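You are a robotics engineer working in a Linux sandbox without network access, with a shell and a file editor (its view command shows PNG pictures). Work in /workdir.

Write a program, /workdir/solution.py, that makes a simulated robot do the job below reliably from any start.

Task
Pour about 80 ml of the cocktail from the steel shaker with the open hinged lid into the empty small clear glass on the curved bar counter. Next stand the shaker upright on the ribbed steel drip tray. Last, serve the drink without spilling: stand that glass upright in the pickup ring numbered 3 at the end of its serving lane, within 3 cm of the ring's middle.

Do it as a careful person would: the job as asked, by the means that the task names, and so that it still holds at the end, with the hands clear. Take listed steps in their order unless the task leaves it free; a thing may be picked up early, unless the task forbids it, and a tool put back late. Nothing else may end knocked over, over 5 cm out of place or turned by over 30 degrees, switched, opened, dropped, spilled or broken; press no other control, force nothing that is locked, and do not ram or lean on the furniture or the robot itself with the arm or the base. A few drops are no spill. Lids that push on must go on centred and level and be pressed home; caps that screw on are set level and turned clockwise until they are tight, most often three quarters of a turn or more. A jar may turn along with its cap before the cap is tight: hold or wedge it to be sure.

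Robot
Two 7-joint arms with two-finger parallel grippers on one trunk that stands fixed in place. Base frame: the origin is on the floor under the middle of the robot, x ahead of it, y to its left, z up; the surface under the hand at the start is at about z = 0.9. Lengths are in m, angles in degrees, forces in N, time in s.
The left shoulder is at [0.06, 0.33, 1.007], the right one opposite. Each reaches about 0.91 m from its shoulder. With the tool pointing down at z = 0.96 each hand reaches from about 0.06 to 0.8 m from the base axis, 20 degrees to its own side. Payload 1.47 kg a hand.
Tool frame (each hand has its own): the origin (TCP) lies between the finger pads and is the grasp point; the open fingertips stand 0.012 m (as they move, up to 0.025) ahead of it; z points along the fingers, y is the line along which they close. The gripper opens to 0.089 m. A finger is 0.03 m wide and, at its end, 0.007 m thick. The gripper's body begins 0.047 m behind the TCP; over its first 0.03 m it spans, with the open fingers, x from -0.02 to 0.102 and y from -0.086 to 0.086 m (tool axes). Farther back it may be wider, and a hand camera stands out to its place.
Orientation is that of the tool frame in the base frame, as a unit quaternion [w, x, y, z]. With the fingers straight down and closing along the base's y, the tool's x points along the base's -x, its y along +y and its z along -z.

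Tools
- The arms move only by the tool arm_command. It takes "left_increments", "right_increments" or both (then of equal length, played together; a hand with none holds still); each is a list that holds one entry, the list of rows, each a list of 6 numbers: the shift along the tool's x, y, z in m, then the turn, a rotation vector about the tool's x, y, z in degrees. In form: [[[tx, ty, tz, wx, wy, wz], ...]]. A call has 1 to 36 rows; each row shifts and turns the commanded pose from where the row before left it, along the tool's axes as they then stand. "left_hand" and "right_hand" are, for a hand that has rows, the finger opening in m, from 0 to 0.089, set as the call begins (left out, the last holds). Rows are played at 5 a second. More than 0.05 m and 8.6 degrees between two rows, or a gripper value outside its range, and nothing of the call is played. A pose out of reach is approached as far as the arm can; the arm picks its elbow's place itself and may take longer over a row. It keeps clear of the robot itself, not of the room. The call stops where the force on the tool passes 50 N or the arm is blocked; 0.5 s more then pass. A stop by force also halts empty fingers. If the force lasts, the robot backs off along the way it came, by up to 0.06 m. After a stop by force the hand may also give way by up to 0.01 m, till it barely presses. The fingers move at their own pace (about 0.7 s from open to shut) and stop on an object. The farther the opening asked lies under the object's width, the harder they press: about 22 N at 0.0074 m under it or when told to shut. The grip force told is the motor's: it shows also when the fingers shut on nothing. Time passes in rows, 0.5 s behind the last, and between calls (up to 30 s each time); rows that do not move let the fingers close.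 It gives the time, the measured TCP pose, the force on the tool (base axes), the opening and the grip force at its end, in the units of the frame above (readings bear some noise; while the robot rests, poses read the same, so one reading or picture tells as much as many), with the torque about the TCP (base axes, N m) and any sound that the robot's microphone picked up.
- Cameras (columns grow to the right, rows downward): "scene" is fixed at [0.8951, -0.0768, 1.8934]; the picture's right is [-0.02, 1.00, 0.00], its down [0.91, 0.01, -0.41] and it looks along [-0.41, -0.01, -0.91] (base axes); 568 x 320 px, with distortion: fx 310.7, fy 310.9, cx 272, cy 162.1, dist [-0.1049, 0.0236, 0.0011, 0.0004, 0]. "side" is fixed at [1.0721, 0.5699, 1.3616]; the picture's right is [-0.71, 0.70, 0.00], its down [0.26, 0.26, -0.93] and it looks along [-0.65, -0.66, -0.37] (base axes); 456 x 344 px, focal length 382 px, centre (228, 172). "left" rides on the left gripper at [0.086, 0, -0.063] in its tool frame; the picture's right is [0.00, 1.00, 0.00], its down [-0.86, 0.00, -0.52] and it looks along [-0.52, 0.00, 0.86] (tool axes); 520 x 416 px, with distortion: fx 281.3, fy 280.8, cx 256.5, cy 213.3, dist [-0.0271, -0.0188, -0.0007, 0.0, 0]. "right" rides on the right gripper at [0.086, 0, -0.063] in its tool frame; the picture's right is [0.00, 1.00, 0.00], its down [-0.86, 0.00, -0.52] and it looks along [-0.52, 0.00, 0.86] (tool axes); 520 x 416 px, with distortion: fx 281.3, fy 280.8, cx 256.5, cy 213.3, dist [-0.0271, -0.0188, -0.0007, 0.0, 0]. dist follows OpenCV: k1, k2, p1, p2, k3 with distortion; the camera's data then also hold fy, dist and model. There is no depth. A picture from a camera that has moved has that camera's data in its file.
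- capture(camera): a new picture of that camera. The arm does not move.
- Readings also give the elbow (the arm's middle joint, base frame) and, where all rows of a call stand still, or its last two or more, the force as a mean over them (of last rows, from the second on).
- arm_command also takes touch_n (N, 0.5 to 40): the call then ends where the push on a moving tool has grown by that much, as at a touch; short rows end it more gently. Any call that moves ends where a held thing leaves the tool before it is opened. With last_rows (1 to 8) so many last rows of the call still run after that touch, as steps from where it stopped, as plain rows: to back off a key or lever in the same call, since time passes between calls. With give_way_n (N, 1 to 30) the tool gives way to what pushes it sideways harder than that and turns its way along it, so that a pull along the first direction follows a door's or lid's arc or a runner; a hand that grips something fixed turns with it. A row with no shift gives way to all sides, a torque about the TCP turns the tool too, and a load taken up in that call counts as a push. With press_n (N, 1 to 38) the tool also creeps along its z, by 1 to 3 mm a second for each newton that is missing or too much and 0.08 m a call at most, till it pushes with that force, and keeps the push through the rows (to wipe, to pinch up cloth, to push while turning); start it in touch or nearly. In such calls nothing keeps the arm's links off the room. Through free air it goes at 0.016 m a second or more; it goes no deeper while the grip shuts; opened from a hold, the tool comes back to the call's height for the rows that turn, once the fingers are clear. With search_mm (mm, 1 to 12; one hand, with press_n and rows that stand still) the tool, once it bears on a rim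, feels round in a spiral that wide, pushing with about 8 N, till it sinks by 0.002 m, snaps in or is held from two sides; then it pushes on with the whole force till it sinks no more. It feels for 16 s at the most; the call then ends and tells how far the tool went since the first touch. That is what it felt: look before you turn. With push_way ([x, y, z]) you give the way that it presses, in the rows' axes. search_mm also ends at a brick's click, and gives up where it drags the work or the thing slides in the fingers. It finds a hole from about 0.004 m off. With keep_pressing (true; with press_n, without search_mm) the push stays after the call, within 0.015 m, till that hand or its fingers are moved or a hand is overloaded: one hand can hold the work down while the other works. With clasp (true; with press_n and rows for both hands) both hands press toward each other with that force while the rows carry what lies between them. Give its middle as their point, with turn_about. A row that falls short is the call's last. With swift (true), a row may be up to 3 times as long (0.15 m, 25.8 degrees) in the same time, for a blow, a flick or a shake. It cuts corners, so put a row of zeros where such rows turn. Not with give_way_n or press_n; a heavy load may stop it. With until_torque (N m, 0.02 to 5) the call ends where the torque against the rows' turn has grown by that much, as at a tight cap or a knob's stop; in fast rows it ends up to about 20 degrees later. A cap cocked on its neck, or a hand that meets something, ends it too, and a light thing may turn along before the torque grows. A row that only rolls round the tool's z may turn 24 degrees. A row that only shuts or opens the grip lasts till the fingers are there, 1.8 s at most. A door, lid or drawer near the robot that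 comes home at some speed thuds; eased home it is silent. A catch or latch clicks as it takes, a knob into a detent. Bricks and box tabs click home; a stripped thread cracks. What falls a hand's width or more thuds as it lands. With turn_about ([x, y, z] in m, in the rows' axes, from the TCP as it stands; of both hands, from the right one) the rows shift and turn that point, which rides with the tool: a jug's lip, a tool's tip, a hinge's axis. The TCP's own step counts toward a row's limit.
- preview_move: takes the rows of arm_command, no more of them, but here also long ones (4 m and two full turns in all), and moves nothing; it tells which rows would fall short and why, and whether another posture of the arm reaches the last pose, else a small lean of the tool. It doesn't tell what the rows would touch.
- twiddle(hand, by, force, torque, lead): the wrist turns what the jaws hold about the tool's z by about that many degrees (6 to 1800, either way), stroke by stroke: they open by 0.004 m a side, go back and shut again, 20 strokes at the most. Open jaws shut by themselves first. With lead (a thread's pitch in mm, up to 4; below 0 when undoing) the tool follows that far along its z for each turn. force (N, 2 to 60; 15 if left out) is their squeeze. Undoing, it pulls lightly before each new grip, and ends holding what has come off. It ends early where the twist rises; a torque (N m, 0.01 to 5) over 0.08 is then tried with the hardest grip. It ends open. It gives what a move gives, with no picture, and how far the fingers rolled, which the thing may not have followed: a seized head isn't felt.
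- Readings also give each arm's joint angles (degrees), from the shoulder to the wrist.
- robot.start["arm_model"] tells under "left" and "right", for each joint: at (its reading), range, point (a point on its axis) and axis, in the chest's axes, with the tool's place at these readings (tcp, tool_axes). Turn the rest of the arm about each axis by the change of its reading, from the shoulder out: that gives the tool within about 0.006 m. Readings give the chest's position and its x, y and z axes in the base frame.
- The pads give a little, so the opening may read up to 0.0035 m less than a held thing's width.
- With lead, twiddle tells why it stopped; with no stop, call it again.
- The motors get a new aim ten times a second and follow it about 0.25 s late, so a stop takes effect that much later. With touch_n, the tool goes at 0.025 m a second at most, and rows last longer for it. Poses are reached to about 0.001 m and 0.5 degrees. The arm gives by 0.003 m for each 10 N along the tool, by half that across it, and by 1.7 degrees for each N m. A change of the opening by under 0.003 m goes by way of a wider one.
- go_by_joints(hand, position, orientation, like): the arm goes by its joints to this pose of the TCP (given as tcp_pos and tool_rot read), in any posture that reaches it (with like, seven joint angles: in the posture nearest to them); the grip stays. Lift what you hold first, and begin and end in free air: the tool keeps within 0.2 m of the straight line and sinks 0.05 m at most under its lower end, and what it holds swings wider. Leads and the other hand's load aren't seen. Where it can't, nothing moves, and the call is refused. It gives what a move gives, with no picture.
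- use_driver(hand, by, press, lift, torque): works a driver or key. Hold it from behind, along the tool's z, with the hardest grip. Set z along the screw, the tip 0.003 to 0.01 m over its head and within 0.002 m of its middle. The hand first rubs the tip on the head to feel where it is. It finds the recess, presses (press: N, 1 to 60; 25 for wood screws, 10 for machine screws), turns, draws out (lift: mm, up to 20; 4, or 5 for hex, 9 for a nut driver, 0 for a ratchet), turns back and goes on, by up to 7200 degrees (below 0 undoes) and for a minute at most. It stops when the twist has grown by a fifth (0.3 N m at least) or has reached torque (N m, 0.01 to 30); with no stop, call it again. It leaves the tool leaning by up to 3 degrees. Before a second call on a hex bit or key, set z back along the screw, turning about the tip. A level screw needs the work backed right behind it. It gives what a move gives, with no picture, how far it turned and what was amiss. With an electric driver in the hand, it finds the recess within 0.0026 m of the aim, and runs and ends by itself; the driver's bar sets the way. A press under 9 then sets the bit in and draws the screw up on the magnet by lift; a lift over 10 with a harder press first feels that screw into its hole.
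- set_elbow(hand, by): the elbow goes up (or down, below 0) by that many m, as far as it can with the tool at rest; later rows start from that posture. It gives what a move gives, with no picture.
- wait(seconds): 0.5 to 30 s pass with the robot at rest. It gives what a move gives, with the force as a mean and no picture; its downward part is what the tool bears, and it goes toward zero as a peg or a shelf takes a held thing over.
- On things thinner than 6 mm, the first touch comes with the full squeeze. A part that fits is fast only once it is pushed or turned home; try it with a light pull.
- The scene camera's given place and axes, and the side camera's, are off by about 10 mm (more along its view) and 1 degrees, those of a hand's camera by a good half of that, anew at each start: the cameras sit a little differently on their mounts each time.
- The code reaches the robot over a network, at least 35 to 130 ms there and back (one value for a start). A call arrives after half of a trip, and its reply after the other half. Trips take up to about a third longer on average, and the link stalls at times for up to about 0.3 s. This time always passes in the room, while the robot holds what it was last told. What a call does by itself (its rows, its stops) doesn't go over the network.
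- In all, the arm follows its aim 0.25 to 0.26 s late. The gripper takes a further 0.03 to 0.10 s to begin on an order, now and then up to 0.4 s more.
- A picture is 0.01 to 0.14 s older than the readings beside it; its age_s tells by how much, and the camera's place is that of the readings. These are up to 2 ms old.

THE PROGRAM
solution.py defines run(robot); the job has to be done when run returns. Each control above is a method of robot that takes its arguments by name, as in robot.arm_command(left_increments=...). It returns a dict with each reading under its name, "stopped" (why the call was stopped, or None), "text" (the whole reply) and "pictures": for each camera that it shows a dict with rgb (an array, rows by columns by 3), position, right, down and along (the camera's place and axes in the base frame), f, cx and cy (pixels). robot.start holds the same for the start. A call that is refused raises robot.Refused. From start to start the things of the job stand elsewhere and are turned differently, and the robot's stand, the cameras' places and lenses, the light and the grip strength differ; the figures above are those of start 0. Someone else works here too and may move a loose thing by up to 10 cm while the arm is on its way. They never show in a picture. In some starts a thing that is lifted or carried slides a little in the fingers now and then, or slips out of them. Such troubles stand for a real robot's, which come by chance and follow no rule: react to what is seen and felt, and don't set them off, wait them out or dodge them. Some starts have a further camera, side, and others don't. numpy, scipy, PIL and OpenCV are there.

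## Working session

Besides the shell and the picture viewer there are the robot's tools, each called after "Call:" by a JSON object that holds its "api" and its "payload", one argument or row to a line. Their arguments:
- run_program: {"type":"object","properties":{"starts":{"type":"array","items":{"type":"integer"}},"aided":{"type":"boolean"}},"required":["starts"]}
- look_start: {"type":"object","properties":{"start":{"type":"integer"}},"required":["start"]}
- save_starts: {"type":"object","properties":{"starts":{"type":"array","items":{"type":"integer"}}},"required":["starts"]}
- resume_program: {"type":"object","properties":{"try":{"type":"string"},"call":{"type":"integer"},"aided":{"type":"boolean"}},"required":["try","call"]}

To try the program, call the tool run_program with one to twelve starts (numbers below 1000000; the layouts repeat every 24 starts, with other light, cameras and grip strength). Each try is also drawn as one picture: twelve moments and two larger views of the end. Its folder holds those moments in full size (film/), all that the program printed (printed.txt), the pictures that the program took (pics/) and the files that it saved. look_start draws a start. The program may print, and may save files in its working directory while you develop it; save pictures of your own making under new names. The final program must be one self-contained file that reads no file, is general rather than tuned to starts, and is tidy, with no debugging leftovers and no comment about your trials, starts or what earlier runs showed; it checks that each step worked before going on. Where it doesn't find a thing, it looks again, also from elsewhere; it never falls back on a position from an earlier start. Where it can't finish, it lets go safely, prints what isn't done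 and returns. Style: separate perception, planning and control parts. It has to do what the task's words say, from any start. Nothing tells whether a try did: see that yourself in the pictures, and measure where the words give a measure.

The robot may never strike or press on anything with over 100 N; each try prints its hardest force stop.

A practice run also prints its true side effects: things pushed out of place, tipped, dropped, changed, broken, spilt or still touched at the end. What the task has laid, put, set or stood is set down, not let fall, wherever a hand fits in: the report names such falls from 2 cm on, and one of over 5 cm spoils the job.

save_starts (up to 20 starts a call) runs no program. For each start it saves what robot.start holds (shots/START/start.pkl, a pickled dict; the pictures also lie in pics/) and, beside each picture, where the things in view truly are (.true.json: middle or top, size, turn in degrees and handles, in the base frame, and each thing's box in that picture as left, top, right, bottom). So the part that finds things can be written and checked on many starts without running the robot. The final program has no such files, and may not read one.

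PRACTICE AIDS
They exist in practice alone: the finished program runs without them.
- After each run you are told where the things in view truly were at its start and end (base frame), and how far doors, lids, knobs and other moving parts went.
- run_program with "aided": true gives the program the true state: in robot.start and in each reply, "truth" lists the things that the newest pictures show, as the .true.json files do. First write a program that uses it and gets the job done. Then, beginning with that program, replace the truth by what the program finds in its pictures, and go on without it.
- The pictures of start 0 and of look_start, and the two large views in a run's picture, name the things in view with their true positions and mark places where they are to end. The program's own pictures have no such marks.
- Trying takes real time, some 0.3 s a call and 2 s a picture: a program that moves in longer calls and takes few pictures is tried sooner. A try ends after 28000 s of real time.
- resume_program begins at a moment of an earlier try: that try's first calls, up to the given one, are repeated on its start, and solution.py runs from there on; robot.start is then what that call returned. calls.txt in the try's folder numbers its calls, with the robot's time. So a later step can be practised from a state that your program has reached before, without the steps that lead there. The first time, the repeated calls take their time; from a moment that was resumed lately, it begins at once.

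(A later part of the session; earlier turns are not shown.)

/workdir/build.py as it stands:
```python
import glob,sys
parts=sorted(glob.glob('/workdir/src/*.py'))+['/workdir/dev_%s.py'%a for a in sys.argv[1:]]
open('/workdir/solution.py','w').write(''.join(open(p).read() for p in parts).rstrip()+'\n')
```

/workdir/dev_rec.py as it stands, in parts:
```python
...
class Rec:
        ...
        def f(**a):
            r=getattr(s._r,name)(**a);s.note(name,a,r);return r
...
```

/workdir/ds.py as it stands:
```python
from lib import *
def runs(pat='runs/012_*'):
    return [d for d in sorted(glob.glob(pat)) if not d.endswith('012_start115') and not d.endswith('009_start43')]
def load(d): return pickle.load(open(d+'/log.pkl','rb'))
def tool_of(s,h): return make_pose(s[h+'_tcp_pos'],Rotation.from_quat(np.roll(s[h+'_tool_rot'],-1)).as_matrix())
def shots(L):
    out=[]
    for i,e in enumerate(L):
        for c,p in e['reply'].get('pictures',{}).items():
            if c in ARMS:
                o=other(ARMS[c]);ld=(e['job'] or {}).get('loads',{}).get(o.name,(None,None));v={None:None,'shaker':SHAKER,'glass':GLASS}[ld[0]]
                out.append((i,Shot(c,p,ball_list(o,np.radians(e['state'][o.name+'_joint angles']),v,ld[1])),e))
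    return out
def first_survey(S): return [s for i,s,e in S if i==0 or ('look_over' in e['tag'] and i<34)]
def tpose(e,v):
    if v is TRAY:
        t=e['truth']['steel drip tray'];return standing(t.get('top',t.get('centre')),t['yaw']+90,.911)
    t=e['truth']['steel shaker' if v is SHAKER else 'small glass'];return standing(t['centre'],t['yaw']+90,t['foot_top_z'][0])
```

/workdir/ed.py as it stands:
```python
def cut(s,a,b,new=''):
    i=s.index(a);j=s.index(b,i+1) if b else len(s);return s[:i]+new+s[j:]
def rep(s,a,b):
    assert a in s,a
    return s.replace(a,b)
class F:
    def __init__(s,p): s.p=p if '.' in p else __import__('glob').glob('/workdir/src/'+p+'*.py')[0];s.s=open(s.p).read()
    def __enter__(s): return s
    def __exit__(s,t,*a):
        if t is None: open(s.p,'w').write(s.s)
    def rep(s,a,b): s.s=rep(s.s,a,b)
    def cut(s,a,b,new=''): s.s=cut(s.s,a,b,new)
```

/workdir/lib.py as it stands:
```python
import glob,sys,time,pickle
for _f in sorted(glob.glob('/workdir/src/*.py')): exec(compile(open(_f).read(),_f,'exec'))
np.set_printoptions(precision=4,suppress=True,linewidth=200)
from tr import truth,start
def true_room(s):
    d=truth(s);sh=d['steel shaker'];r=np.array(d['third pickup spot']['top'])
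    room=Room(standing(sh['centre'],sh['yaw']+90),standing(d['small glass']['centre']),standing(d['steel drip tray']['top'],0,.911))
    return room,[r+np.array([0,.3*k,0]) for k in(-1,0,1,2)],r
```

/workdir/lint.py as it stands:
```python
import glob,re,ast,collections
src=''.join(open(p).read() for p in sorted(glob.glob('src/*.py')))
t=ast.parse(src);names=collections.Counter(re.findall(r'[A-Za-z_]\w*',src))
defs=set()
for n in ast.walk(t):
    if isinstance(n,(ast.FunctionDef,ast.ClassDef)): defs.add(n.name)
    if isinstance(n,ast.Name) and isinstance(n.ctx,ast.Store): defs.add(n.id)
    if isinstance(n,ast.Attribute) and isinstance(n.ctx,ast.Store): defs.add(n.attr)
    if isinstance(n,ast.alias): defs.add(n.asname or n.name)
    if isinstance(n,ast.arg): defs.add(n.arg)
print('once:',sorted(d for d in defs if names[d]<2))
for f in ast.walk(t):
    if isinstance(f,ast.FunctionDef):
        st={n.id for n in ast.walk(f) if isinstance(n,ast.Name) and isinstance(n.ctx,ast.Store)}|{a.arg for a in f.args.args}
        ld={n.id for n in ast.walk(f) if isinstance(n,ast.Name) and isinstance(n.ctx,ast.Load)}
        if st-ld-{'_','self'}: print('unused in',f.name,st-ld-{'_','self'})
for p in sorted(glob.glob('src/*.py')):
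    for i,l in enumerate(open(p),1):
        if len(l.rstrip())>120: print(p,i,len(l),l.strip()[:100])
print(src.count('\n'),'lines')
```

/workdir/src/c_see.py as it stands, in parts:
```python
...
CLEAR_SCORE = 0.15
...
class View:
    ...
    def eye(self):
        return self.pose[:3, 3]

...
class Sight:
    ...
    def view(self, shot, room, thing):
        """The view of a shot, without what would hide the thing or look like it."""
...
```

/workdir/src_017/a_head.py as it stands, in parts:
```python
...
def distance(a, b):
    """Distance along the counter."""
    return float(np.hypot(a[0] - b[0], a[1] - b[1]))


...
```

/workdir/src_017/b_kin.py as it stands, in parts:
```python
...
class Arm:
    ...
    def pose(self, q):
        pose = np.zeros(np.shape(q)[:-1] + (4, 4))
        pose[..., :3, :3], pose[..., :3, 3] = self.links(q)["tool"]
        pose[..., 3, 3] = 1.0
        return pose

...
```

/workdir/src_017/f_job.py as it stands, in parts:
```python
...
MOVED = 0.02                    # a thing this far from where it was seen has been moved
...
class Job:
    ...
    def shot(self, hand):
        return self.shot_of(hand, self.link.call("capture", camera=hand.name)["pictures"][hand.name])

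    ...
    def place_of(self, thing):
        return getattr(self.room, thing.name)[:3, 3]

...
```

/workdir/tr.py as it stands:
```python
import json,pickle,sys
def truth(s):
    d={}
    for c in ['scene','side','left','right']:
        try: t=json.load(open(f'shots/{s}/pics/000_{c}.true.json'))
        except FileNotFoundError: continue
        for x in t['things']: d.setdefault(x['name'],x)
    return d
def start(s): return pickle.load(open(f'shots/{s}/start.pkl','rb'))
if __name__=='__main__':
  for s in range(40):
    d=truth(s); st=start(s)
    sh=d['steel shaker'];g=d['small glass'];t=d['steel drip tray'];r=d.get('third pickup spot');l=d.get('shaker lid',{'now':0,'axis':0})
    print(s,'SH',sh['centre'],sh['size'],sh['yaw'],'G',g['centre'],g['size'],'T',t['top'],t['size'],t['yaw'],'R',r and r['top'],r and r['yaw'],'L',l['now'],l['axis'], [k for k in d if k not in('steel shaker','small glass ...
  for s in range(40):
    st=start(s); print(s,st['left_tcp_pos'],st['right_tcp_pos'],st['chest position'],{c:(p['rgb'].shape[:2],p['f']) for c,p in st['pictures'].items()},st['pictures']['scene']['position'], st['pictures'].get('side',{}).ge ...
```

```bash
cd /workdir && cat > t3.py <<'E'
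from ds import *
import glob
rows=[]
for d in sorted(glob.glob('runs/01[3457]_*')):
    L=load(d);S={i:s for i,s,e in shots(L)};SC=pickle.load(open(d+'/scores.pkl','rb'))
    seen={}
    for i,t,sc,_,P in SC:
        if t in('glass','shaker') and 'confirm' in L[i]['tag']:
            seen.setdefault(i,[]).append((t,sc,P))
    for i,v in seen.items():
        if len(v)==2:
            t,sc,P=v[1];old=L[i]['job'][t][:3,3];eye=np.array(S[i].picture['position']);dd=np.linalg.norm(eye-old);h=eye[2]-old[2]
            if sc>.15: rows.append((distance(P[:3,3],old),dd*dd/h,sc,d,i,t))
rows.sort(reverse=True)
for r in rows[:25]: print('%.3f d2/h %.2f  sc %.2f'%r[:3],*r[3:],'leeway %.3f'%(.02+.02*r[1]))
print(len(rows),np.percentile([r[1] for r in rows],[5,50,95]))
E
OMP_NUM_THREADS=1 python t3.py
```

```text
0.033 d2/h 1.94  sc 0.23 runs/017_start307 44 glass leeway 0.059
0.024 d2/h 1.60  sc 0.22 runs/017_start307 42 glass leeway 0.052
0.018 d2/h 1.42  sc 0.20 runs/017_start307 40 glass leeway 0.048
0.017 d2/h 1.14  sc 0.18 runs/015_start217 46 glass leeway 0.043
0.014 d2/h 1.03  sc 0.21 runs/015_start217 48 glass leeway 0.041
0.014 d2/h 1.31  sc 0.17 runs/017_start307 38 glass leeway 0.046
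0.013 d2/h 1.24  sc 0.17 runs/017_start307 36 glass leeway 0.045
0.013 d2/h 0.88  sc 0.22 runs/014_start201 39 glass leeway 0.038
0.012 d2/h 1.54  sc 0.27 runs/017_start307 53 glass leeway 0.051
0.012 d2/h 0.83  sc 0.22 runs/014_start201 37 glass leeway 0.037
0.011 d2/h 0.99  sc 0.23 runs/015_start217 44 glass leeway 0.040
0.010 d2/h 0.58  sc 0.44 runs/015_start212 43 glass leeway 0.032
0.010 d2/h 0.62  sc 0.45 runs/014_start204 29 shaker leeway 0.032
0.009 d2/h 1.74  sc 0.31 runs/017_start307 55 glass leeway 0.055
0.009 d2/h 0.81  sc 0.34 runs/014_start201 31 glass leeway 0.036
0.009 d2/h 0.51  sc 0.24 runs/015_start212 45 glass leeway 0.030
0.009 d2/h 0.81  sc 0.19 runs/015_start222 36 glass leeway 0.036
0.008 d2/h 0.81  sc 0.33 runs/014_start201 35 glass leeway 0.036
0.008 d2/h 0.80  sc 0.35 runs/014_start201 33 glass leeway 0.036
0.008 d2/h 0.72  sc 0.32 runs/014_start200 29 shaker leeway 0.034
0.008 d2/h 0.78  sc 0.35 runs/017_start304 41 glass leeway 0.036
0.008 d2/h 0.76  sc 0.31 runs/017_start304 45 glass leeway 0.035
0.008 d2/h 0.87  sc 0.32 runs/017_start304 43 glass leeway 0.037
0.008 d2/h 0.66  sc 0.18 runs/014_start204 129 shaker leeway 0.033
0.008 d2/h 1.12  sc 0.20 runs/014_start209 34 glass leeway 0.042
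122 [0.4649 0.7365 1.5313]
```

```bash
cd /workdir && cat > e7.py <<'E'
from ed import F
with F('c') as f:
    f.rep('''def believed(finding, least):''','''def unsureness(shot, place):
    """How far off a shot may put a place on the counter: the more, the farther and flatter the view."""
    ray = np.asarray(shot.picture["position"]) - place
    return AIM_ERROR * (ray @ ray) / max(ray[2], 0.05)


def believed(finding, least):''')
    f.rep('''SEARCH_REACH = 0.14 ''','''AIM_ERROR = 0.015               # how far a camera may look askew, in radians
SEARCH_REACH = 0.14 ''')
with F('f') as f:
    f.rep('''        if score > CLEAR_SCORE and distance(pose[:3, 3], self.place_of(neighbour)) > 1.5 * MOVED:
''','''        before = self.place_of(neighbour)
        if score > CLEAR_SCORE and distance(pose[:3, 3], before) > MOVED + unsureness(shot, before):
''')
E
python e7.py; python lint.py; python build.py aided rec; OMP_NUM_THREADS=1 python mock.py 17 19 | tail -20
```

```text
once: []
1908 lines
== start 19
t=35 call 29 step shaker left pours [ 0.454 -0.16   0.911] m 0.020
  gauge w0 361: expected 38, weighed 39 -> 39
  gauge w0 361: expected 59, weighed 55 -> 56
  gauge w0 361: expected 67, weighed 59 -> 61
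  gauge w0 361: expected 70, weighed 69 -> 69
  gauge w0 361: expected 74, weighed 73 -> 73
  gauge w0 361: expected 77, weighed 75 -> 76
  gauge w0 361: expected 80, weighed 66 -> 71
  gauge w0 361: expected 75, weighed 71 -> 72
  gauge w0 361: expected 76, weighed 71 -> 73
  gauge w0 361: expected 77, weighed 69 -> 72
  gauge w0 361: expected 76, weighed 71 -> 73
  gauge w0 361: expected 77, weighed 72 -> 74
  gauge w0 361: expected 78, weighed 73 -> 75
  gauge w0 361: expected 79, weighed 81 -> 80
t=648 call 154 step glass left  [0.785 0.124 0.9  ] m 0.044
Done: 80 ml served.
sim 711 s, real 29 s, cpu 29 s, 192 calls
worst margin (0.0204, 139, 'left') poured 75
```

```bash
cd /workdir && cat amt.py; OMP_NUM_THREADS=1 python amt.py 'runs/017_*'; for d in runs/017_*; do echo $d; grep -E 'gauge|level|Done' $d/printed.txt; done | head -150
```

```text
"""poured amount from the pictures of the held glass"""
from ds import *
for d in runs(sys.argv[1]):
    L=load(d);off=pickle.load(open(d+'/sight.pkl','rb'))[0];out=[];A=np.arange(50,120,.5)
    for i,s,e in shots(L):
        if (e['job'] or {'loads':{s.hand:(None,0)}})['loads'][s.hand][0]!='glass' or not any('nod_to' in x['tag'] for x in L[:i]) or len(out)>1: continue
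        c,f=View(s,off[s.hand],3.),View(s,off[s.hand]);G,sc=find_held(c,f,GLASS,82);P=f.tool@G
        rim=circle(.038,.085,80);T,_=climb(lambda t:f.support(*placed(rim,P[:3,3]+t,P[:3,:3])),np.zeros((1,3)),[.0005]*3);P=shifted(P,T[0]);sh=grid(*[around(0.,.0041,.0005)]*2)
        prof=np.array([f.support(*placed(circle(*inner_circle(a),60),P[:3,3]+at_height(sh,0.),P[:3,:3])).max() for a in A]);out.append('%.0f(%.2f)'%(A[prof.argmax()],prof.max()))
    t=open(d+'/printed.txt').read().split('\n');print(d.split('start')[1],'gauge',[l.split()[1] for l in t if l.startswith('Done')],'held',*out,'level',[l.split()[1] for l in t if l.startswith('  level')][-1:],flush=True)
300 gauge ['78'] held 78(0.74) 79(0.81) level ['76.1']
301 gauge ['77'] held 71(1.04) 71(0.95) level ['78.3']
302 gauge ['79'] held 80(0.89) 80(0.82) level []
303 gauge ['79'] held 82(0.99) 80(0.89) level ['78.0']
304 gauge ['77'] held 70(0.87) 76(0.76) level ['73.6']
305 gauge ['80'] held 74(0.70) 74(0.91) level ['85.8']
306 gauge ['80'] held 78(0.86) 83(0.85) level ['80.2']
307 gauge ['80'] held 78(0.98) 78(0.90) level ['78.7']
308 gauge ['78'] held 80(0.95) 85(0.88) level ['80.2']
309 gauge ['77'] held 78(1.00) 84(0.88) level ['79.2']
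310 gauge ['79'] held 80(0.83) 78(0.85) level []
311 gauge ['79'] held 80(0.67) 82(0.93) level []
runs/017_start300
  gauge w0 360: expected 38, weighed 18 -> 19
  gauge w0 360: expected 48, weighed 57 -> 56
  level 54.2 -> 54.9 (bias -0.7)
  gauge w0 360: expected 67, weighed 67 -> 67
  level 66.2 -> 66.8 (bias -0.6)
  gauge w0 360: expected 73, weighed 74 -> 74
  level 72.0 -> 73.0 (bias -0.8)
  gauge w0 360: expected 77, weighed 79 -> 78
  level 74.0 -> 76.2 (bias -1.4)
  gauge w0 360: expected 80, weighed 77 -> 78
  level 76.1 -> 77.6 (bias -1.3)
Done: 78 ml served.
runs/017_start301
  gauge w0 362: expected 38, weighed 40 -> 40
  level 47.1 -> 43.2 (bias 3.3)
  gauge w0 363: expected 61, weighed 64 -> 63
  level 70.5 -> 65.8 (bias 4.1)
  gauge w0 363: expected 73, weighed 74 -> 73
  level 77.3 -> 73.3 (bias 4.0)
  gauge w0 363: expected 77, weighed 82 -> 80
  level 78.3 -> 76.7 (bias 2.8)
Done: 77 ml served.
runs/017_start302
  gauge w0 358: expected 38, weighed 15 -> 17
  gauge w0 358: expected 47, weighed 60 -> 59
  LOW 75 level 0.17
  gauge w0 358: expected 69, weighed 63 -> 65
  LOW 80 level 0.17
  gauge w0 358: expected 72, weighed 67 -> 69
  LOW 85 level 0.16
  gauge w0 358: expected 74, weighed 72 -> 73
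  LOW 90 level 0.16
  gauge w0 358: expected 77, weighed 76 -> 76
  LOW 95 level 0.13
  gauge w0 358: expected 80, weighed 79 -> 79
  LOW 100 level 0.13
Done: 79 ml served.
runs/017_start303
  gauge w0 359: expected 38, weighed 28 -> 29
  gauge w0 359: expected 53, weighed 56 -> 56
  level 55.0 -> 55.3 (bias -0.2)
  gauge w0 358: expected 67, weighed 73 -> 71
  level 73.8 -> 73.2 (bias 0.0)
  gauge w0 358: expected 77, weighed 80 -> 79
  level 78.0 -> 78.5 (bias -0.4)
Done: 79 ml served.
runs/017_start304
  gauge w0 366: expected 38, weighed 8 -> 10
  LOW 68 level 0.09
  gauge w0 366: expected 44, weighed 28 -> 29
  gauge w0 366: expected 53, weighed 74 -> 71
  level 64.9 -> 68.1 (bias -2.7)
  gauge w0 365: expected 74, weighed 74 -> 74
  level 70.3 -> 73.4 (bias -2.9)
  gauge w0 365: expected 77, weighed 77 -> 77
  level 72.1 -> 75.8 (bias -3.2)
  gauge w0 365: expected 80, weighed 77 -> 78
  level 73.6 -> 77.2 (bias -3.2)
Done: 77 ml served.
runs/017_start305
  gauge w0 361: expected 38, weighed 50 -> 49
  level 57.8 -> 53.4 (bias 3.7)
  gauge w0 363: expected 66, weighed 58 -> 60
  level 63.9 -> 59.6 (bias 4.4)
  gauge w0 362: expected 69, weighed 71 -> 70
  level 72.5 -> 69.0 (bias 3.9)
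  gauge w0 363: expected 74, weighed 64 -> 68
  LOW 85 level 0.19
  gauge w0 363: expected 74, weighed 70 -> 71
  level 78.4 -> 72.8 (bias 5.1)
  gauge w0 363: expected 77, weighed 80 -> 79
  level 85.8 -> 80.1 (bias 5.2)
Done: 80 ml served.
runs/017_start306
  gauge w0 362: expected 38, weighed 41 -> 41
  level 38.0 -> 39.6 (bias -1.3)
  gauge w0 362: expected 59, weighed 64 -> 63
  level 63.6 -> 64.4 (bias -1.1)
  gauge w0 362: expected 72, weighed 75 -> 74
  level 72.2 -> 73.9 (bias -1.5)
  gauge w0 362: expected 78, weighed 78 -> 78
  level 80.2 -> 80.3 (bias -1.0)
Done: 80 ml served.
runs/017_start307
  gauge w0 361: expected 38, weighed 49 -> 48
  level 45.5 -> 46.8 (bias -1.1)
  gauge w0 360: expected 63, weighed 67 -> 66
  level 61.7 -> 64.2 (bias -2.1)
  gauge w0 360: expected 72, weighed 75 -> 74
  level 74.6 -> 75.9 (bias -1.9)
  gauge w0 360: expected 80, weighed 80 -> 80
  level 78.7 -> 80.2 (bias -1.7)
Done: 80 ml served.
runs/017_start308
  gauge w0 357: expected 38, weighed 48 -> 47
  level 55.0 -> 50.9 (bias 3.5)
  gauge w0 357: expected 65, weighed 76 -> 73
  level 79.2 -> 75.3 (bias 3.4)
  gauge w0 358: expected 79, weighed 78 -> 79
  level 80.2 -> 77.6 (bias 3.1)
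Done: 78 ml served.
runs/017_start309
  gauge w0 356: expected 38, weighed 64 -> 62
  level 67.3 -> 64.5 (bias 2.4)
  gauge w0 357: expected 72, weighed 63 -> 66
  level 70.8 -> 66.5 (bias 4.0)
  gauge w0 357: expected 73, weighed 73 -> 73
  level 74.5 -> 71.6 (bias 3.5)
  gauge w0 357: expected 76, weighed 76 -> 76
  level 77.3 -> 74.6 (bias 3.2)
  gauge w0 357: expected 79, weighed 78 -> 78
  level 79.2 -> 76.8 (bias 3.0)
Done: 77 ml served.
runs/017_start310
  gauge w0 363: expected 38, weighed 28 -> 29
  LOW 85 level 0.20
  gauge w0 363: expected 53, weighed 57 -> 56
  LOW 90 level 0.09
  gauge w0 363: expected 68, weighed 82 -> 79
  LOW 95 level 0.17
Done: 79 ml served.
runs/017_start311
  gauge w0 360: expected 38, weighed 29 -> 30
  LOW 66 level 0.17
  gauge w0 360: expected 54, weighed 51 -> 51
  LOW 71 level 0.14
  gauge w0 360: expected 65, weighed 83 -> 79
  LOW 76 level 0.11
Done: 79 ml served.
```

```bash
cd /workdir && python build.py && python -c "import ast;ast.parse(open('solution.py').read())" && wc -l solution.py && grep -nE 'pickle|open\(|truth|print\(|TODO|debug|start [0-9]' solution.py; awk 'length>120' solution.py | wc -l; cp solution.py final_a.txt; ls runs/017_start300 runs/017_start300/pics | head -40; head -20 runs/017_start300/calls.txt | cut -c1-200; cat runs/017_start300/pics/*left.json | head -50
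```

```text
1908 solution.py
1563:                print(f"Setback: {error}.")
1905:        print(f"Stopped: {trouble}.")
1908:    print("Not done: " + "; ".join(undone) + "." if undone else f"Done: {job.room.drink_ml:.0f} ml served.")
0
runs/017_start300:
calls.txt
film
film.png
log.pkl
pics
printed.txt
scores.pkl
sight.pkl
solution.py

runs/017_start300/pics:
000_left.json
000_left.png
000_right.json
000_right.png
000_scene.json
000_scene.png
000_side.json
000_side.png
014_left.json
014_left.png
017_left.json
017_left.png
019_left.json
019_left.png
025_right.json
025_right.png
028_right.json
028_right.png
030_right.json
030_right.png
035_right.json
035_right.png
038_right.json
038_right.png
040_right.json
040_right.png
043_right.json
043_right.png
1 1.4 s go_by_joints
2 2.7 s go_by_joints
3 4.0 s go_by_joints
4 5.2 s go_by_joints
5 6.6 s go_by_joints
6 8.0 s go_by_joints
7 9.5 s go_by_joints
8 10.8 s go_by_joints
9 12.2 s go_by_joints
10 13.6 s go_by_joints
11 15.0 s go_by_joints
12 15.1 s capture
13 16.8 s go_by_joints
14 16.9 s capture
15 18.6 s go_by_joints
16 18.7 s capture
17 20.8 s go_by_joints
18 22.7 s go_by_joints
19 24.9 s go_by_joints
20 26.2 s go_by_joints
{"position": [0.3101, 0.546, 1.2876], "right": [-0.0009, 1.0, 0.0005], "down": [0.8561, 0.0004, 0.5168], "along": [0.5168, 0.0009, -0.8561], "f": 281.3, "cx": 256.5, "cy": 213.3, "fy": 280.8, "dist": [-0.0271, -0.0188, -0.0007, 0.0, 0], "model": "radial", "age_s": 0.055}{"position": [0.503, 0.286, 1.3607], "right": [0.0519, -0.9986, -0.0044], "down": [-0.9097, -0.0455, -0.4127], "along": [0.412, 0.0254, -0.9108], "f": 281.3, "cx": 256.5, "cy": 213.3, "fy": 280.8, "dist": [-0.0271, -0.0188, -0.0007, 0.0, 0], "model": "radial", "age_s": 0.037}{"position": [0.5281, 0.1315, 1.3607], "right": [-0.421, -0.9071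, -0.0017], "down": [-0.8279, 0.3851, -0.4077], "along": [0.3704, -0.1702, -0.9131], "f": 281.3, "cx": 256.5, "cy": 213.3, "fy": 280.8, "dist": [-0.0271, -0.0188, -0.0007, 0.0, 0], "model": "radial", "age_s": 0.04}{"position": [0.4123, 0.1343, 1.3606], "right": [-0.6174, -0.7866, -0.0027], "down": [-0.7556, 0.5941, -0.2762], "along": [0.2189, -0.1685, -0.961], "f": 281.3, "cx": 256.5, "cy": 213.3, "fy": 280.8, "dist": [-0.0271, -0.0188, -0.0007, 0.0, 0], "model": "radial", "age_s": 0.04}{"position": [0.6295, 0.2898, 1.1963], "right": [-0.9983, 0.0583, 0.0004], "down": [0.047, 0.8084, -0.5869], "along": [-0.0346, -0.5858, -0.8097], "f": 281.3, "cx": 256.5, "cy": 213.3, "fy": 280.8, "dist": [-0.0271, -0.0188, -0.0007, 0.0, 0], "model": "radial", "age_s": 0.029}{"position": [0.6295, 0.2897, 1.196], "right": [-0.9983, 0.0584, 0.0011], "down": [0.0467, 0.8085, -0.5868], "along": [-0.0351, -0.5857, -0.8098], "f": 281.3, "cx": 256.5, "cy": 213.3, "fy": 280.8, "dist": [-0.0271, -0.0188, -0.0007, 0.0, 0], "model": "radial", "age_s": 0.033}{"position": [0.6295, 0.2897, 1.196], "right": [-0.9983, 0.0584, 0.0011], "down": [0.0467, 0.8085, -0.5868], "along": [-0.0351, -0.5857, -0.8098], "f": 281.3, "cx": 256.5, "cy": 213.3, "fy": 280.8, "dist": [-0.0271, -0.0188, -0.0007, 0.0, 0], "model": "radial", "age_s": 0.035}{"position": [0.6295, 0.2896, 1.196], "right": [-0.9983, 0.0585, 0.001], "down": [0.0468, 0.8085, -0.5868], "along": [-0.0352, -0.5857, -0.8098], "f": 281.3, "cx": 256.5, "cy": 213.3, "fy": 280.8, "dist": [-0.0271, -0.0188, -0.0007, 0.0, 0], "model": "radial", "age_s": 0.028}{"position": [0.6295, 0.2896, 1.196], "right": [-0.9983, 0.0585, 0.001], "down": [0.0468, 0.8085, -0.5868], "along": [-0.0352, -0.5857, -0.8098], "f": 281.3, "cx": 256.5, "cy": 213.3, "fy": 280.8, "dist":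 [-0.0271, -0.0188, -0.0007, 0.0, 0], "model": "radial", "age_s": 0.032}{"position": [0.6295, 0.2897, 1.196], "right": [-0.9983, 0.0585, 0.001], "down": [0.0468, 0.8085, -0.5868], "along": [-0.0351, -0.5857, -0.8098], "f": 281.3, "cx": 256.5, "cy": 213.3, "fy": 280.8, "dist": [-0.0271, -0.0188, -0.0007, 0.0, 0], "model": "radial", "age_s": 0.052}{"position": [0.6295, 0.2897, 1.196], "right": [-0.9983, 0.0585, 0.001], "down": [0.0468, 0.8085, -0.5868], "along": [-0.0351, -0.5857, -0.8098], "f": 281.3, "cx": 256.5, "cy": 213.3, "fy": 280.8, "dist": [-0.0271, -0.0188, -0.0007, 0.0, 0], "model": "radial", "age_s": 0.026}{"position": [0.6295, 0.2896, 1.196], "right": [-0.9983, 0.0585, 0.0011], "down": [0.0468, 0.8085, -0.5868], "along": [-0.0352, -0.5857, -0.8098], "f": 281.3, "cx": 256.5, "cy": 213.3, "fy": 280.8, "dist": [-0.0271, -0.0188, -0.0007, 0.0, 0], "model": "radial", "age_s": 0.024}{"position": [0.6295, 0.2897, 1.196], "right": [-0.9983, 0.0585, 0.001], "down": [0.0468, 0.8085, -0.5868], "along": [-0.0351, -0.5857, -0.8098], "f": 281.3, "cx": 256.5, "cy": 213.3, "fy": 280.8, "dist": [-0.0271, -0.0188, -0.0007, 0.0, 0], "model": "radial", "age_s": 0.048}{"position": [0.6106, 0.2512, 1.2333], "right": [-1.0, 0.0065, -0.0003], "down": [0.0044, 0.6552, -0.7555], "along": [-0.0047, -0.7555, -0.6552], "f": 281.3, "cx": 256.5, "cy": 213.3, "fy": 280.8, "dist": [-0.0271, -0.0188, -0.0007, 0.0, 0], "model": "radial", "age_s": 0.037}{"position": [0.6109, 0.1667, 1.3283], "right": [-0.9999, 0.0101, 0.001], "down": [0.0076, 0.8103, -0.586], "along": [-0.0067, -0.5859, -0.8103], "f": 281.3, "cx": 256.5, "cy": 213.3, "fy": 280.8, "dist": [-0.0271, -0.0188, -0.0007, 0.0, 0], "model": "radial", "age_s": 0.039}{"position": [0.6109, 0.1675, 1.3285], "right": [-0.9999, 0.0099, 0.0016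], "down": [0.0071, 0.8099, -0.5867], "along": [-0.007, -0.5866, -0.8098], "f": 281.3, "cx": 256.5, "cy": 213.3, "fy": 280.8, "dist": [-0.0271, -0.0188, -0.0007, 0.0, 0], "model": "radial", "age_s": 0.032}{"position": [0.5293, 0.1004, 1.337], "right": [-0.437, -0.8994, 0.0005], "down": [-0.7886, 0.3829, -0.4812], "along": [0.4326, -0.2107, -0.8766], "f": 281.3, "cx": 256.5, "cy": 213.3, "fy": 280.8, "dist": [-0.0271, -0.0188, -0.0007, 0.0, 0], "model": "radial", "age_s": 0.025}{"position": [0.5314, 0.0999, 1.3359], "right": [-0.4375, -0.8992, 0.0009], "down": [-0.7886, 0.3832, -0.4811], "along": [0.4323, -0.2111, -0.8767], "f": 281.3, "cx": 256.5, "cy": 213.3, "fy": 280.8, "dist": [-0.0271, -0.0188, -0.0007, 0.0, 0], "model": "radial", "age_s": 0.047}{"position": [0.5298, 0.0992, 1.2837], "right": [-0.4365, -0.8996, -0.0017], "down": [-0.7858, 0.3823, -0.4863], "along": [0.438, -0.2109, -0.8738], "f": 281.3, "cx": 256.5, "cy": 213.3, "fy": 280.8, "dist": [-0.0271, -0.0188, -0.0007, 0.0, 0], "model": "radial", "age_s": 0.026}{"position": [0.5323, 0.1023, 1.2291], "right": [-0.4367, -0.8996, 0.0001], "down": [-0.7896, 0.3833, -0.4792], "along": [0.431, -0.2093, -0.8777], "f": 281.3, "cx": 256.5, "cy": 213.3, "fy": 280.8, "dist": [-0.0271, -0.0188, -0.0007, 0.0, 0], "model": "radial", "age_s": 0.055}{"position": [0.5315, 0.098, 1.1736], "right": [-0.4292, -0.9032, 0.0008], "down": [-0.7926, 0.3763, -0.4799], "along": [0.4332, -0.2067, -0.8773], "f": 281.3, "cx": 256.5, "cy": 213.3, "fy": 280.8, "dist": [-0.0271, -0.0188, -0.0007, 0.0, 0], "model": "radial", "age_s": 0.034}{"position": [0.5321, 0.0998, 1.1219], "right": [-0.4351, -0.9004, -0.0024], "down": [-0.7868, 0.3814, -0.4852], "along": [0.4378, -0.2092, -0.8744], "f": 281.3, "cx": 256.5, "cy": 213.3, "fy": 280.8, "dist":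 [-0.0271, -0.0188, -0.0007, 0.0, 0], "model": "radial", "age_s": 0.05}{"position": [0.5306, 0.1008, 1.0663], "right": [-0.4431, -0.8965, -0.0021], "down": [-0.7836, 0.3884, -0.4847], "along": [0.4354, -0.2131, -0.8747], "f": 281.3, "cx": 256.5, "cy": 213.3, "fy": 280.8, "dist": [-0.0271, -0.0188, -0.0007, 0.0, 0], "model": "radial", "age_s": 0.026}{"position": [0.5624, 0.087, 1.0686], "right": [-0.4351, -0.9003, -0.0024], "down": [-0.7869, 0.3816, -0.4849], "along": [0.4374, -0.2092, -0.8746], "f": 281.3, "cx": 256.5, "cy": 213.3, "fy": 280.8, "dist": [-0.0271, -0.0188, -0.0007, 0.0, 0], "model": "radial", "age_s": 0.038}{"position": [0.6031, 0.0659, 1.0945], "right": [-0.4393, -0.8983, 0.0053], "down": [-0.7906, 0.3838, -0.4771], "along": [0.4267, -0.2139, -0.8787], "f": 281.3, "cx": 256.5, "cy": 213.3, "fy": 280.8, "dist": [-0.0271, -0.0188, -0.0007, 0.0, 0], "model": "radial", "age_s": 0.056}{"position": [0.78, 0.082, 1.0884], "right": [-0.3253, -0.9456, 0.0053], "down": [-0.8281, 0.2822, -0.4845], "along": [0.4566, -0.162, -0.8748], "f": 281.3, "cx": 256.5, "cy": 213.3, "fy": 280.8, "dist": [-0.0271, -0.0188, -0.0007, 0.0, 0], "model": "radial", "age_s": 0.045}{"position": [0.7039, 0.1083, 1.3381], "right": [-0.3249, -0.9457, 0.0054], "down": [-0.8277, 0.2816, -0.4854], "along": [0.4576, -0.1621, -0.8742], "f": 281.3, "cx": 256.5, "cy": 213.3, "fy": 280.8, "dist": [-0.0271, -0.0188, -0.0007, 0.0, 0], "model": "radial", "age_s": 0.028}
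```

Call:
{"api": "run_program", "payload": {
  "starts": [312,313,314,315,316,317,318,319,320,321,322,323],
  "aided": false
}}

```text
start 312: the program ran to its end; ended at 553 s after 162 calls; force stops 0; side effects: none; picture: runs/018_start312/film.png
truly, at the start (base frame, m): steel shaker middle [0.503, 0.182, 0.983], turned 95.0 degrees; small glass middle [0.669, -0.293, 0.943], turned 104.0 degrees; steel drip tray top [0.51, -0.231, 0.91], turned -90.0 degrees; third pickup spot top [0.792, 0.124, 0.9], turned 174.0 degrees; shaker lid middle [0.432, 0.176, 1.112], turned to 115.2 degrees (shut 0.0, open 120.0); steel drip tray middle [0.51, -0.231, 0.905], turned -90.0 degrees
truly, at the end (base frame, m): steel shaker middle [0.508, -0.228, 0.994], turned 70.0 degrees; small glass middle [0.798, 0.124, 0.943], turned 141.0 degrees; steel drip tray top [0.51, -0.231, 0.91], turned -90.0 degrees; third pickup spot top [0.792, 0.124, 0.9], turned 174.0 degrees
truly, parts that move: shaker lid turns from 0 (shut) to 120 (open) degrees: 115.2 at the start, 112.9 to 116.6 on the way, 113.4 at the end
Done: 77 ml served.

start 313: the program ran to its end; ended at 587 s after 158 calls; force stops 0; side effects: none; picture: runs/018_start313/film.png
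truly, at the start (base frame, m): steel shaker middle [0.521, 0.205, 0.983], turned 160.0 degrees; small glass middle [0.842, 0.098, 0.943], turned -1.0 degrees; steel drip tray top [0.51, -0.126, 0.91], turned -90.0 degrees; third pickup spot top [0.792, -0.026, 0.9], turned 174.0 degrees; shaker lid middle [0.497, 0.138, 1.112], turned to 115.2 degrees (shut 0.0, open 120.0); steel drip tray middle [0.51, -0.126, 0.905], turned -90.0 degrees
truly, at the end (base frame, m): steel shaker middle [0.506, -0.123, 0.994], turned 178.0 degrees; small glass middle [0.794, -0.023, 0.943], turned -11.0 degrees; steel drip tray top [0.51, -0.126, 0.91], turned -90.0 degrees; third pickup spot top [0.792, -0.026, 0.9], turned 174.0 degrees
truly, parts that move: shaker lid turns from 0 (shut) to 120 (open) degrees: 115.2 at the start, 112.1 to 116.9 on the way, 112.7 at the end
Done: 79 ml served.

start 314: the program ran to its end; ended at 565 s after 167 calls; force stops 0; side effects: none; picture: runs/018_start314/film.png
truly, at the start (base frame, m): steel shaker middle [0.508, 0.352, 0.983], turned 120.0 degrees; small glass middle [0.674, 0.263, 0.943], turned 98.0 degrees; steel drip tray top [0.51, -0.068, 0.91], turned -90.0 degrees; third pickup spot top [0.792, 0.124, 0.9], turned 174.0 degrees; shaker lid middle [0.447, 0.316, 1.112], turned to 115.2 degrees (shut 0.0, open 120.0); steel drip tray middle [0.51, -0.068, 0.905], turned -90.0 degrees
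truly, at the end (base frame, m): steel shaker middle [0.514, -0.067, 0.994], turned 26.0 degrees; small glass middle [0.8, 0.123, 0.943], turned 92.0 degrees; steel drip tray top [0.51, -0.068, 0.91], turned -90.0 degrees; third pickup spot top [0.792, 0.124, 0.9], turned 174.0 degrees
truly, parts that move: shaker lid turns from 0 (shut) to 120 (open) degrees: 115.2 at the start, 112.7 to 117.1 on the way, 113.3 at the end
Setback: the left hand did not arrive: stopped in row 4 (left hand): the force on the tool changed by as much as was asked; the commanded pose now lies on the row's line, as far along as the tool got.
Done: 80 ml served.

start 315: the program ran to its end; ended at 554 s after 145 calls; force stops 0; side effects: none; picture: runs/018_start315/film.png
truly, at the start (base frame, m): steel shaker middle [0.666, 0.153, 0.983], turned -108.0 degrees; small glass middle [0.538, -0.083, 0.943], turned -171.0 degrees; steel drip tray top [0.42, -0.26, 0.91], turned -90.0 degrees; third pickup spot top [0.792, 0.024, 0.9], turned 174.0 degrees; steel drip tray middle [0.42, -0.26, 0.905], turned -90.0 degrees
truly, at the end (base frame, m): steel shaker middle [0.42, -0.251, 0.994], turned -150.0 degrees; small glass middle [0.796, 0.025, 0.943], turned -152.0 degrees; steel drip tray top [0.42, -0.26, 0.91], turned -90.0 degrees; third pickup spot top [0.792, 0.024, 0.9], turned 174.0 degrees; shaker lid middle [0.457, -0.314, 1.122], turned to 118.0 degrees (shut 0.0, open 120.0)
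truly, parts that move: shaker lid turns from 0 (shut) to 120 (open) degrees: 115.2 at the start, 115.2 to 118.1 on the way, 118 at the end
Done: 77 ml served.

start 316: the program ran to its end; ended at 498 s after 140 calls; force stops 0; side effects: none; picture: runs/018_start316/film.png
truly, at the start (base frame, m): steel shaker middle [0.697, 0.004, 0.983], turned -123.0 degrees; small glass middle [0.851, -0.048, 0.943], turned 4.0 degrees; steel drip tray top [0.51, -0.334, 0.91], turned -90.0 degrees; third pickup spot top [0.792, 0.024, 0.9], turned 174.0 degrees; shaker lid middle [0.756, -0.035, 1.112], turned to 115.2 degrees (shut 0.0, open 120.0)
truly, at the end (base frame, m): steel shaker middle [0.515, -0.334, 0.994], turned -151.0 degrees; small glass middle [0.798, 0.026, 0.943], turned 7.0 degrees; steel drip tray top [0.51, -0.334, 0.91], turned -90.0 degrees; third pickup spot top [0.792, 0.024, 0.9], turned 174.0 degrees; shaker lid middle [0.55, -0.398, 1.122], turned to 117.4 degrees (shut 0.0, open 120.0)
truly, parts that move: shaker lid turns from 0 (shut) to 120 (open) degrees: 115.2 at the start, 115.2 to 117.4 on the way, 117.4 at the end
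Done: 79 ml served.

start 317: the program ran to its end; ended at 513 s after 162 calls; force stops 0; side effects: none; picture: runs/018_start317/film.png
truly, at the start (base frame, m): steel shaker middle [0.466, 0.031, 0.983], turned 81.0 degrees; small glass middle [0.632, 0.001, 0.943], turned -107.0 degrees; steel drip tray top [0.359, -0.21, 0.91], turned -90.0 degrees; third pickup spot top [0.792, 0.074, 0.9], turned 174.0 degrees; shaker lid middle [0.396, 0.042, 1.112], turned to 115.2 degrees (shut 0.0, open 120.0); steel drip tray middle [0.359, -0.21, 0.905], turned -90.0 degrees
truly, at the end (base frame, m): steel shaker middle [0.358, -0.212, 0.994], turned 95.0 degrees; small glass middle [0.798, 0.072, 0.943], turned -97.0 degrees; steel drip tray top [0.359, -0.21, 0.91], turned -90.0 degrees; third pickup spot top [0.792, 0.074, 0.9], turned 174.0 degrees
truly, parts that move: shaker lid turns from 0 (shut) to 120 (open) degrees: 115.2 at the start, 115.2 to 120 on the way, 118 at the end
Setback: the shaker has slid in the fingers.
Done: 77 ml served.

start 318: the program ran to its end; ended at 576 s after 163 calls; force stops 0; side effects: none; picture: runs/018_start318/film.png
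truly, at the start (base frame, m): steel shaker middle [0.774, 0.449, 0.983], turned 124.0 degrees; small glass middle [0.914, 0.221, 0.943], turned 118.0 degrees; steel drip tray top [0.504, 0.14, 0.91], turned -90.0 degrees; third pickup spot top [0.742, 0.424, 0.9], turned 174.0 degrees; steel drip tray middle [0.504, 0.14, 0.905], turned -90.0 degrees
truly, at the end (base frame, m): steel shaker middle [0.503, 0.139, 0.994], turned 74.0 degrees; small glass middle [0.747, 0.42, 0.943], turned 111.0 degrees; steel drip tray top [0.504, 0.14, 0.91], turned -90.0 degrees; third pickup spot top [0.742, 0.424, 0.9], turned 174.0 degrees
truly, parts that move: shaker lid turns from 0 (shut) to 120 (open) degrees: 115.2 at the start, 112.6 to 117.3 on the way, 113.3 at the end; fourth lane pusher slides from 0 (shut) to 498 (open) mm: 0 at the start, 0 to 0 on the way, 0 at the end; third lane pusher slides from 0 (shut) to 515 (open) mm: 0 at the start, 0 to 0 on the way, 0 at the end
Done: 82 ml served.

start 319: the program ran to its end; ended at 578 s after 164 calls; force stops 0; side effects: none; picture: runs/018_start319/film.png
truly, at the start (base frame, m): steel shaker middle [0.799, -0.088, 0.983], turned 143.0 degrees; small glass middle [0.924, -0.221, 0.943], turned 35.0 degrees; steel drip tray top [0.56, -0.344, 0.91], turned -90.0 degrees; third pickup spot top [0.842, 0.024, 0.9], turned 174.0 degrees
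truly, at the end (base frame, m): steel shaker middle [0.564, -0.343, 0.994], turned 119.0 degrees; small glass middle [0.851, 0.025, 0.943], turned 77.0 degrees; steel drip tray top [0.56, -0.344, 0.91], turned -90.0 degrees; third pickup spot top [0.842, 0.024, 0.9], turned 174.0 degrees; shaker lid middle [0.503, -0.376, 1.124], turned to 112.4 degrees (shut 0.0, open 120.0)
truly, parts that move: shaker lid turns from 0 (shut) to 120 (open) degrees: 115.2 at the start, 111.9 to 117 on the way, 112.4 at the end
Setback: the glass has slid in the fingers.
Done: 77 ml served.

start 320: the program ran to its end; ended at 795 s after 243 calls; force stops 0; side effects: none; picture: runs/018_start320/film.png
truly, at the start (base frame, m): steel shaker middle [0.935, 0.169, 0.983], turned 121.0 degrees; small glass middle [0.91, -0.15, 0.943], turned 70.0 degrees; steel drip tray top [0.708, -0.06, 0.91], turned -90.0 degrees; third pickup spot top [0.842, 0.224, 0.9], turned 174.0 degrees
truly, at the end (base frame, m): steel shaker middle [0.711, -0.056, 0.994], turned 136.0 degrees; small glass middle [0.852, 0.228, 0.943], turned 85.0 degrees; steel drip tray top [0.708, -0.06, 0.91], turned -90.0 degrees; third pickup spot top [0.842, 0.224, 0.9], turned 174.0 degrees
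truly, parts that move: shaker lid turns from 0 (shut) to 120 (open) degrees: 115.2 at the start, 115.1 to 120 on the way, 115.5 at the end
Setback: the left hand did not arrive: stopped in row 5 (left hand): the force on the tool changed by as much as was asked; the commanded pose now lies on the row's line, as far along as the tool got.
Done: 79 ml served.

start 321: the program ran to its end; ended at 578 s after 151 calls; force stops 0; side effects: none; picture: runs/018_start321/film.png
truly, at the start (base frame, m): steel shaker middle [0.663, 0.123, 0.983], turned -22.0 degrees; small glass middle [0.823, -0.122, 0.943], turned -5.0 degrees; steel drip tray top [0.51, -0.076, 0.91], turned -90.0 degrees; third pickup spot top [0.792, 0.074, 0.9], turned 174.0 degrees; shaker lid middle [0.689, 0.189, 1.112], turned to 115.2 degrees (shut 0.0, open 120.0); steel drip tray middle [0.51, -0.076, 0.905], turned -90.0 degrees
truly, at the end (base frame, m): steel shaker middle [0.51, -0.074, 0.994], turned -43.0 degrees; small glass middle [0.799, 0.073, 0.943], turned 32.0 degrees; steel drip tray top [0.51, -0.076, 0.91], turned -90.0 degrees; third pickup spot top [0.792, 0.074, 0.9], turned 174.0 degrees
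truly, parts that move: shaker lid turns from 0 (shut) to 120 (open) degrees: 115.2 at the start, 110.1 to 117.2 on the way, 110.6 at the end
Done: 77 ml served.

start 322: the program ran to its end; ended at 593 s after 169 calls; force stops 0; side effects: none; picture: runs/018_start322/film.png
truly, at the start (base frame, m): steel shaker middle [0.817, 0.234, 0.983], turned -158.0 degrees; small glass middle [0.849, -0.217, 0.943], turned 109.0 degrees; steel drip tray top [0.608, -0.21, 0.91], turned -90.0 degrees; third pickup spot top [0.792, 0.074, 0.9], turned 174.0 degrees; steel drip tray middle [0.608, -0.21, 0.905], turned -90.0 degrees
truly, at the end (base frame, m): steel shaker middle [0.608, -0.21, 0.994], turned 165.0 degrees; small glass middle [0.797, 0.076, 0.943], turned 154.0 degrees; steel drip tray top [0.608, -0.21, 0.91], turned -90.0 degrees; third pickup spot top [0.792, 0.074, 0.9], turned 174.0 degrees; shaker lid middle [0.589, -0.276, 1.124], turned to 112.8 degrees (shut 0.0, open 120.0)
truly, parts that move: shaker lid turns from 0 (shut) to 120 (open) degrees: 115.2 at the start, 112.4 to 116.9 on the way, 112.8 at the end
Done: 77 ml served.

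start 323: the program ran to its end; ended at 623 s after 185 calls; force stops 0; side effects: none; picture: runs/018_start323/film.png
truly, at the start (base frame, m): steel shaker middle [0.573, 0.159, 0.983], turned 118.0 degrees; small glass middle [0.745, -0.33, 0.943], turned -17.0 degrees; steel drip tray top [0.51, -0.176, 0.91], turned -90.0 degrees; third pickup spot top [0.792, 0.074, 0.9], turned 174.0 degrees; shaker lid middle [0.51, 0.126, 1.112], turned to 115.2 degrees (shut 0.0, open 120.0); steel drip tray middle [0.51, -0.176, 0.905], turned -90.0 degrees
truly, at the end (base frame, m): steel shaker middle [0.512, -0.177, 0.994], turned 113.0 degrees; small glass middle [0.797, 0.069, 0.943], turned 36.0 degrees; steel drip tray top [0.51, -0.176, 0.91], turned -90.0 degrees; third pickup spot top [0.792, 0.074, 0.9], turned 174.0 degrees
truly, parts that move: shaker lid turns from 0 (shut) to 120 (open) degrees: 115.2 at the start, 112.2 to 116.9 on the way, 112.5 at the end
Setback: the glass has been moved.
Done: 78 ml served.
```

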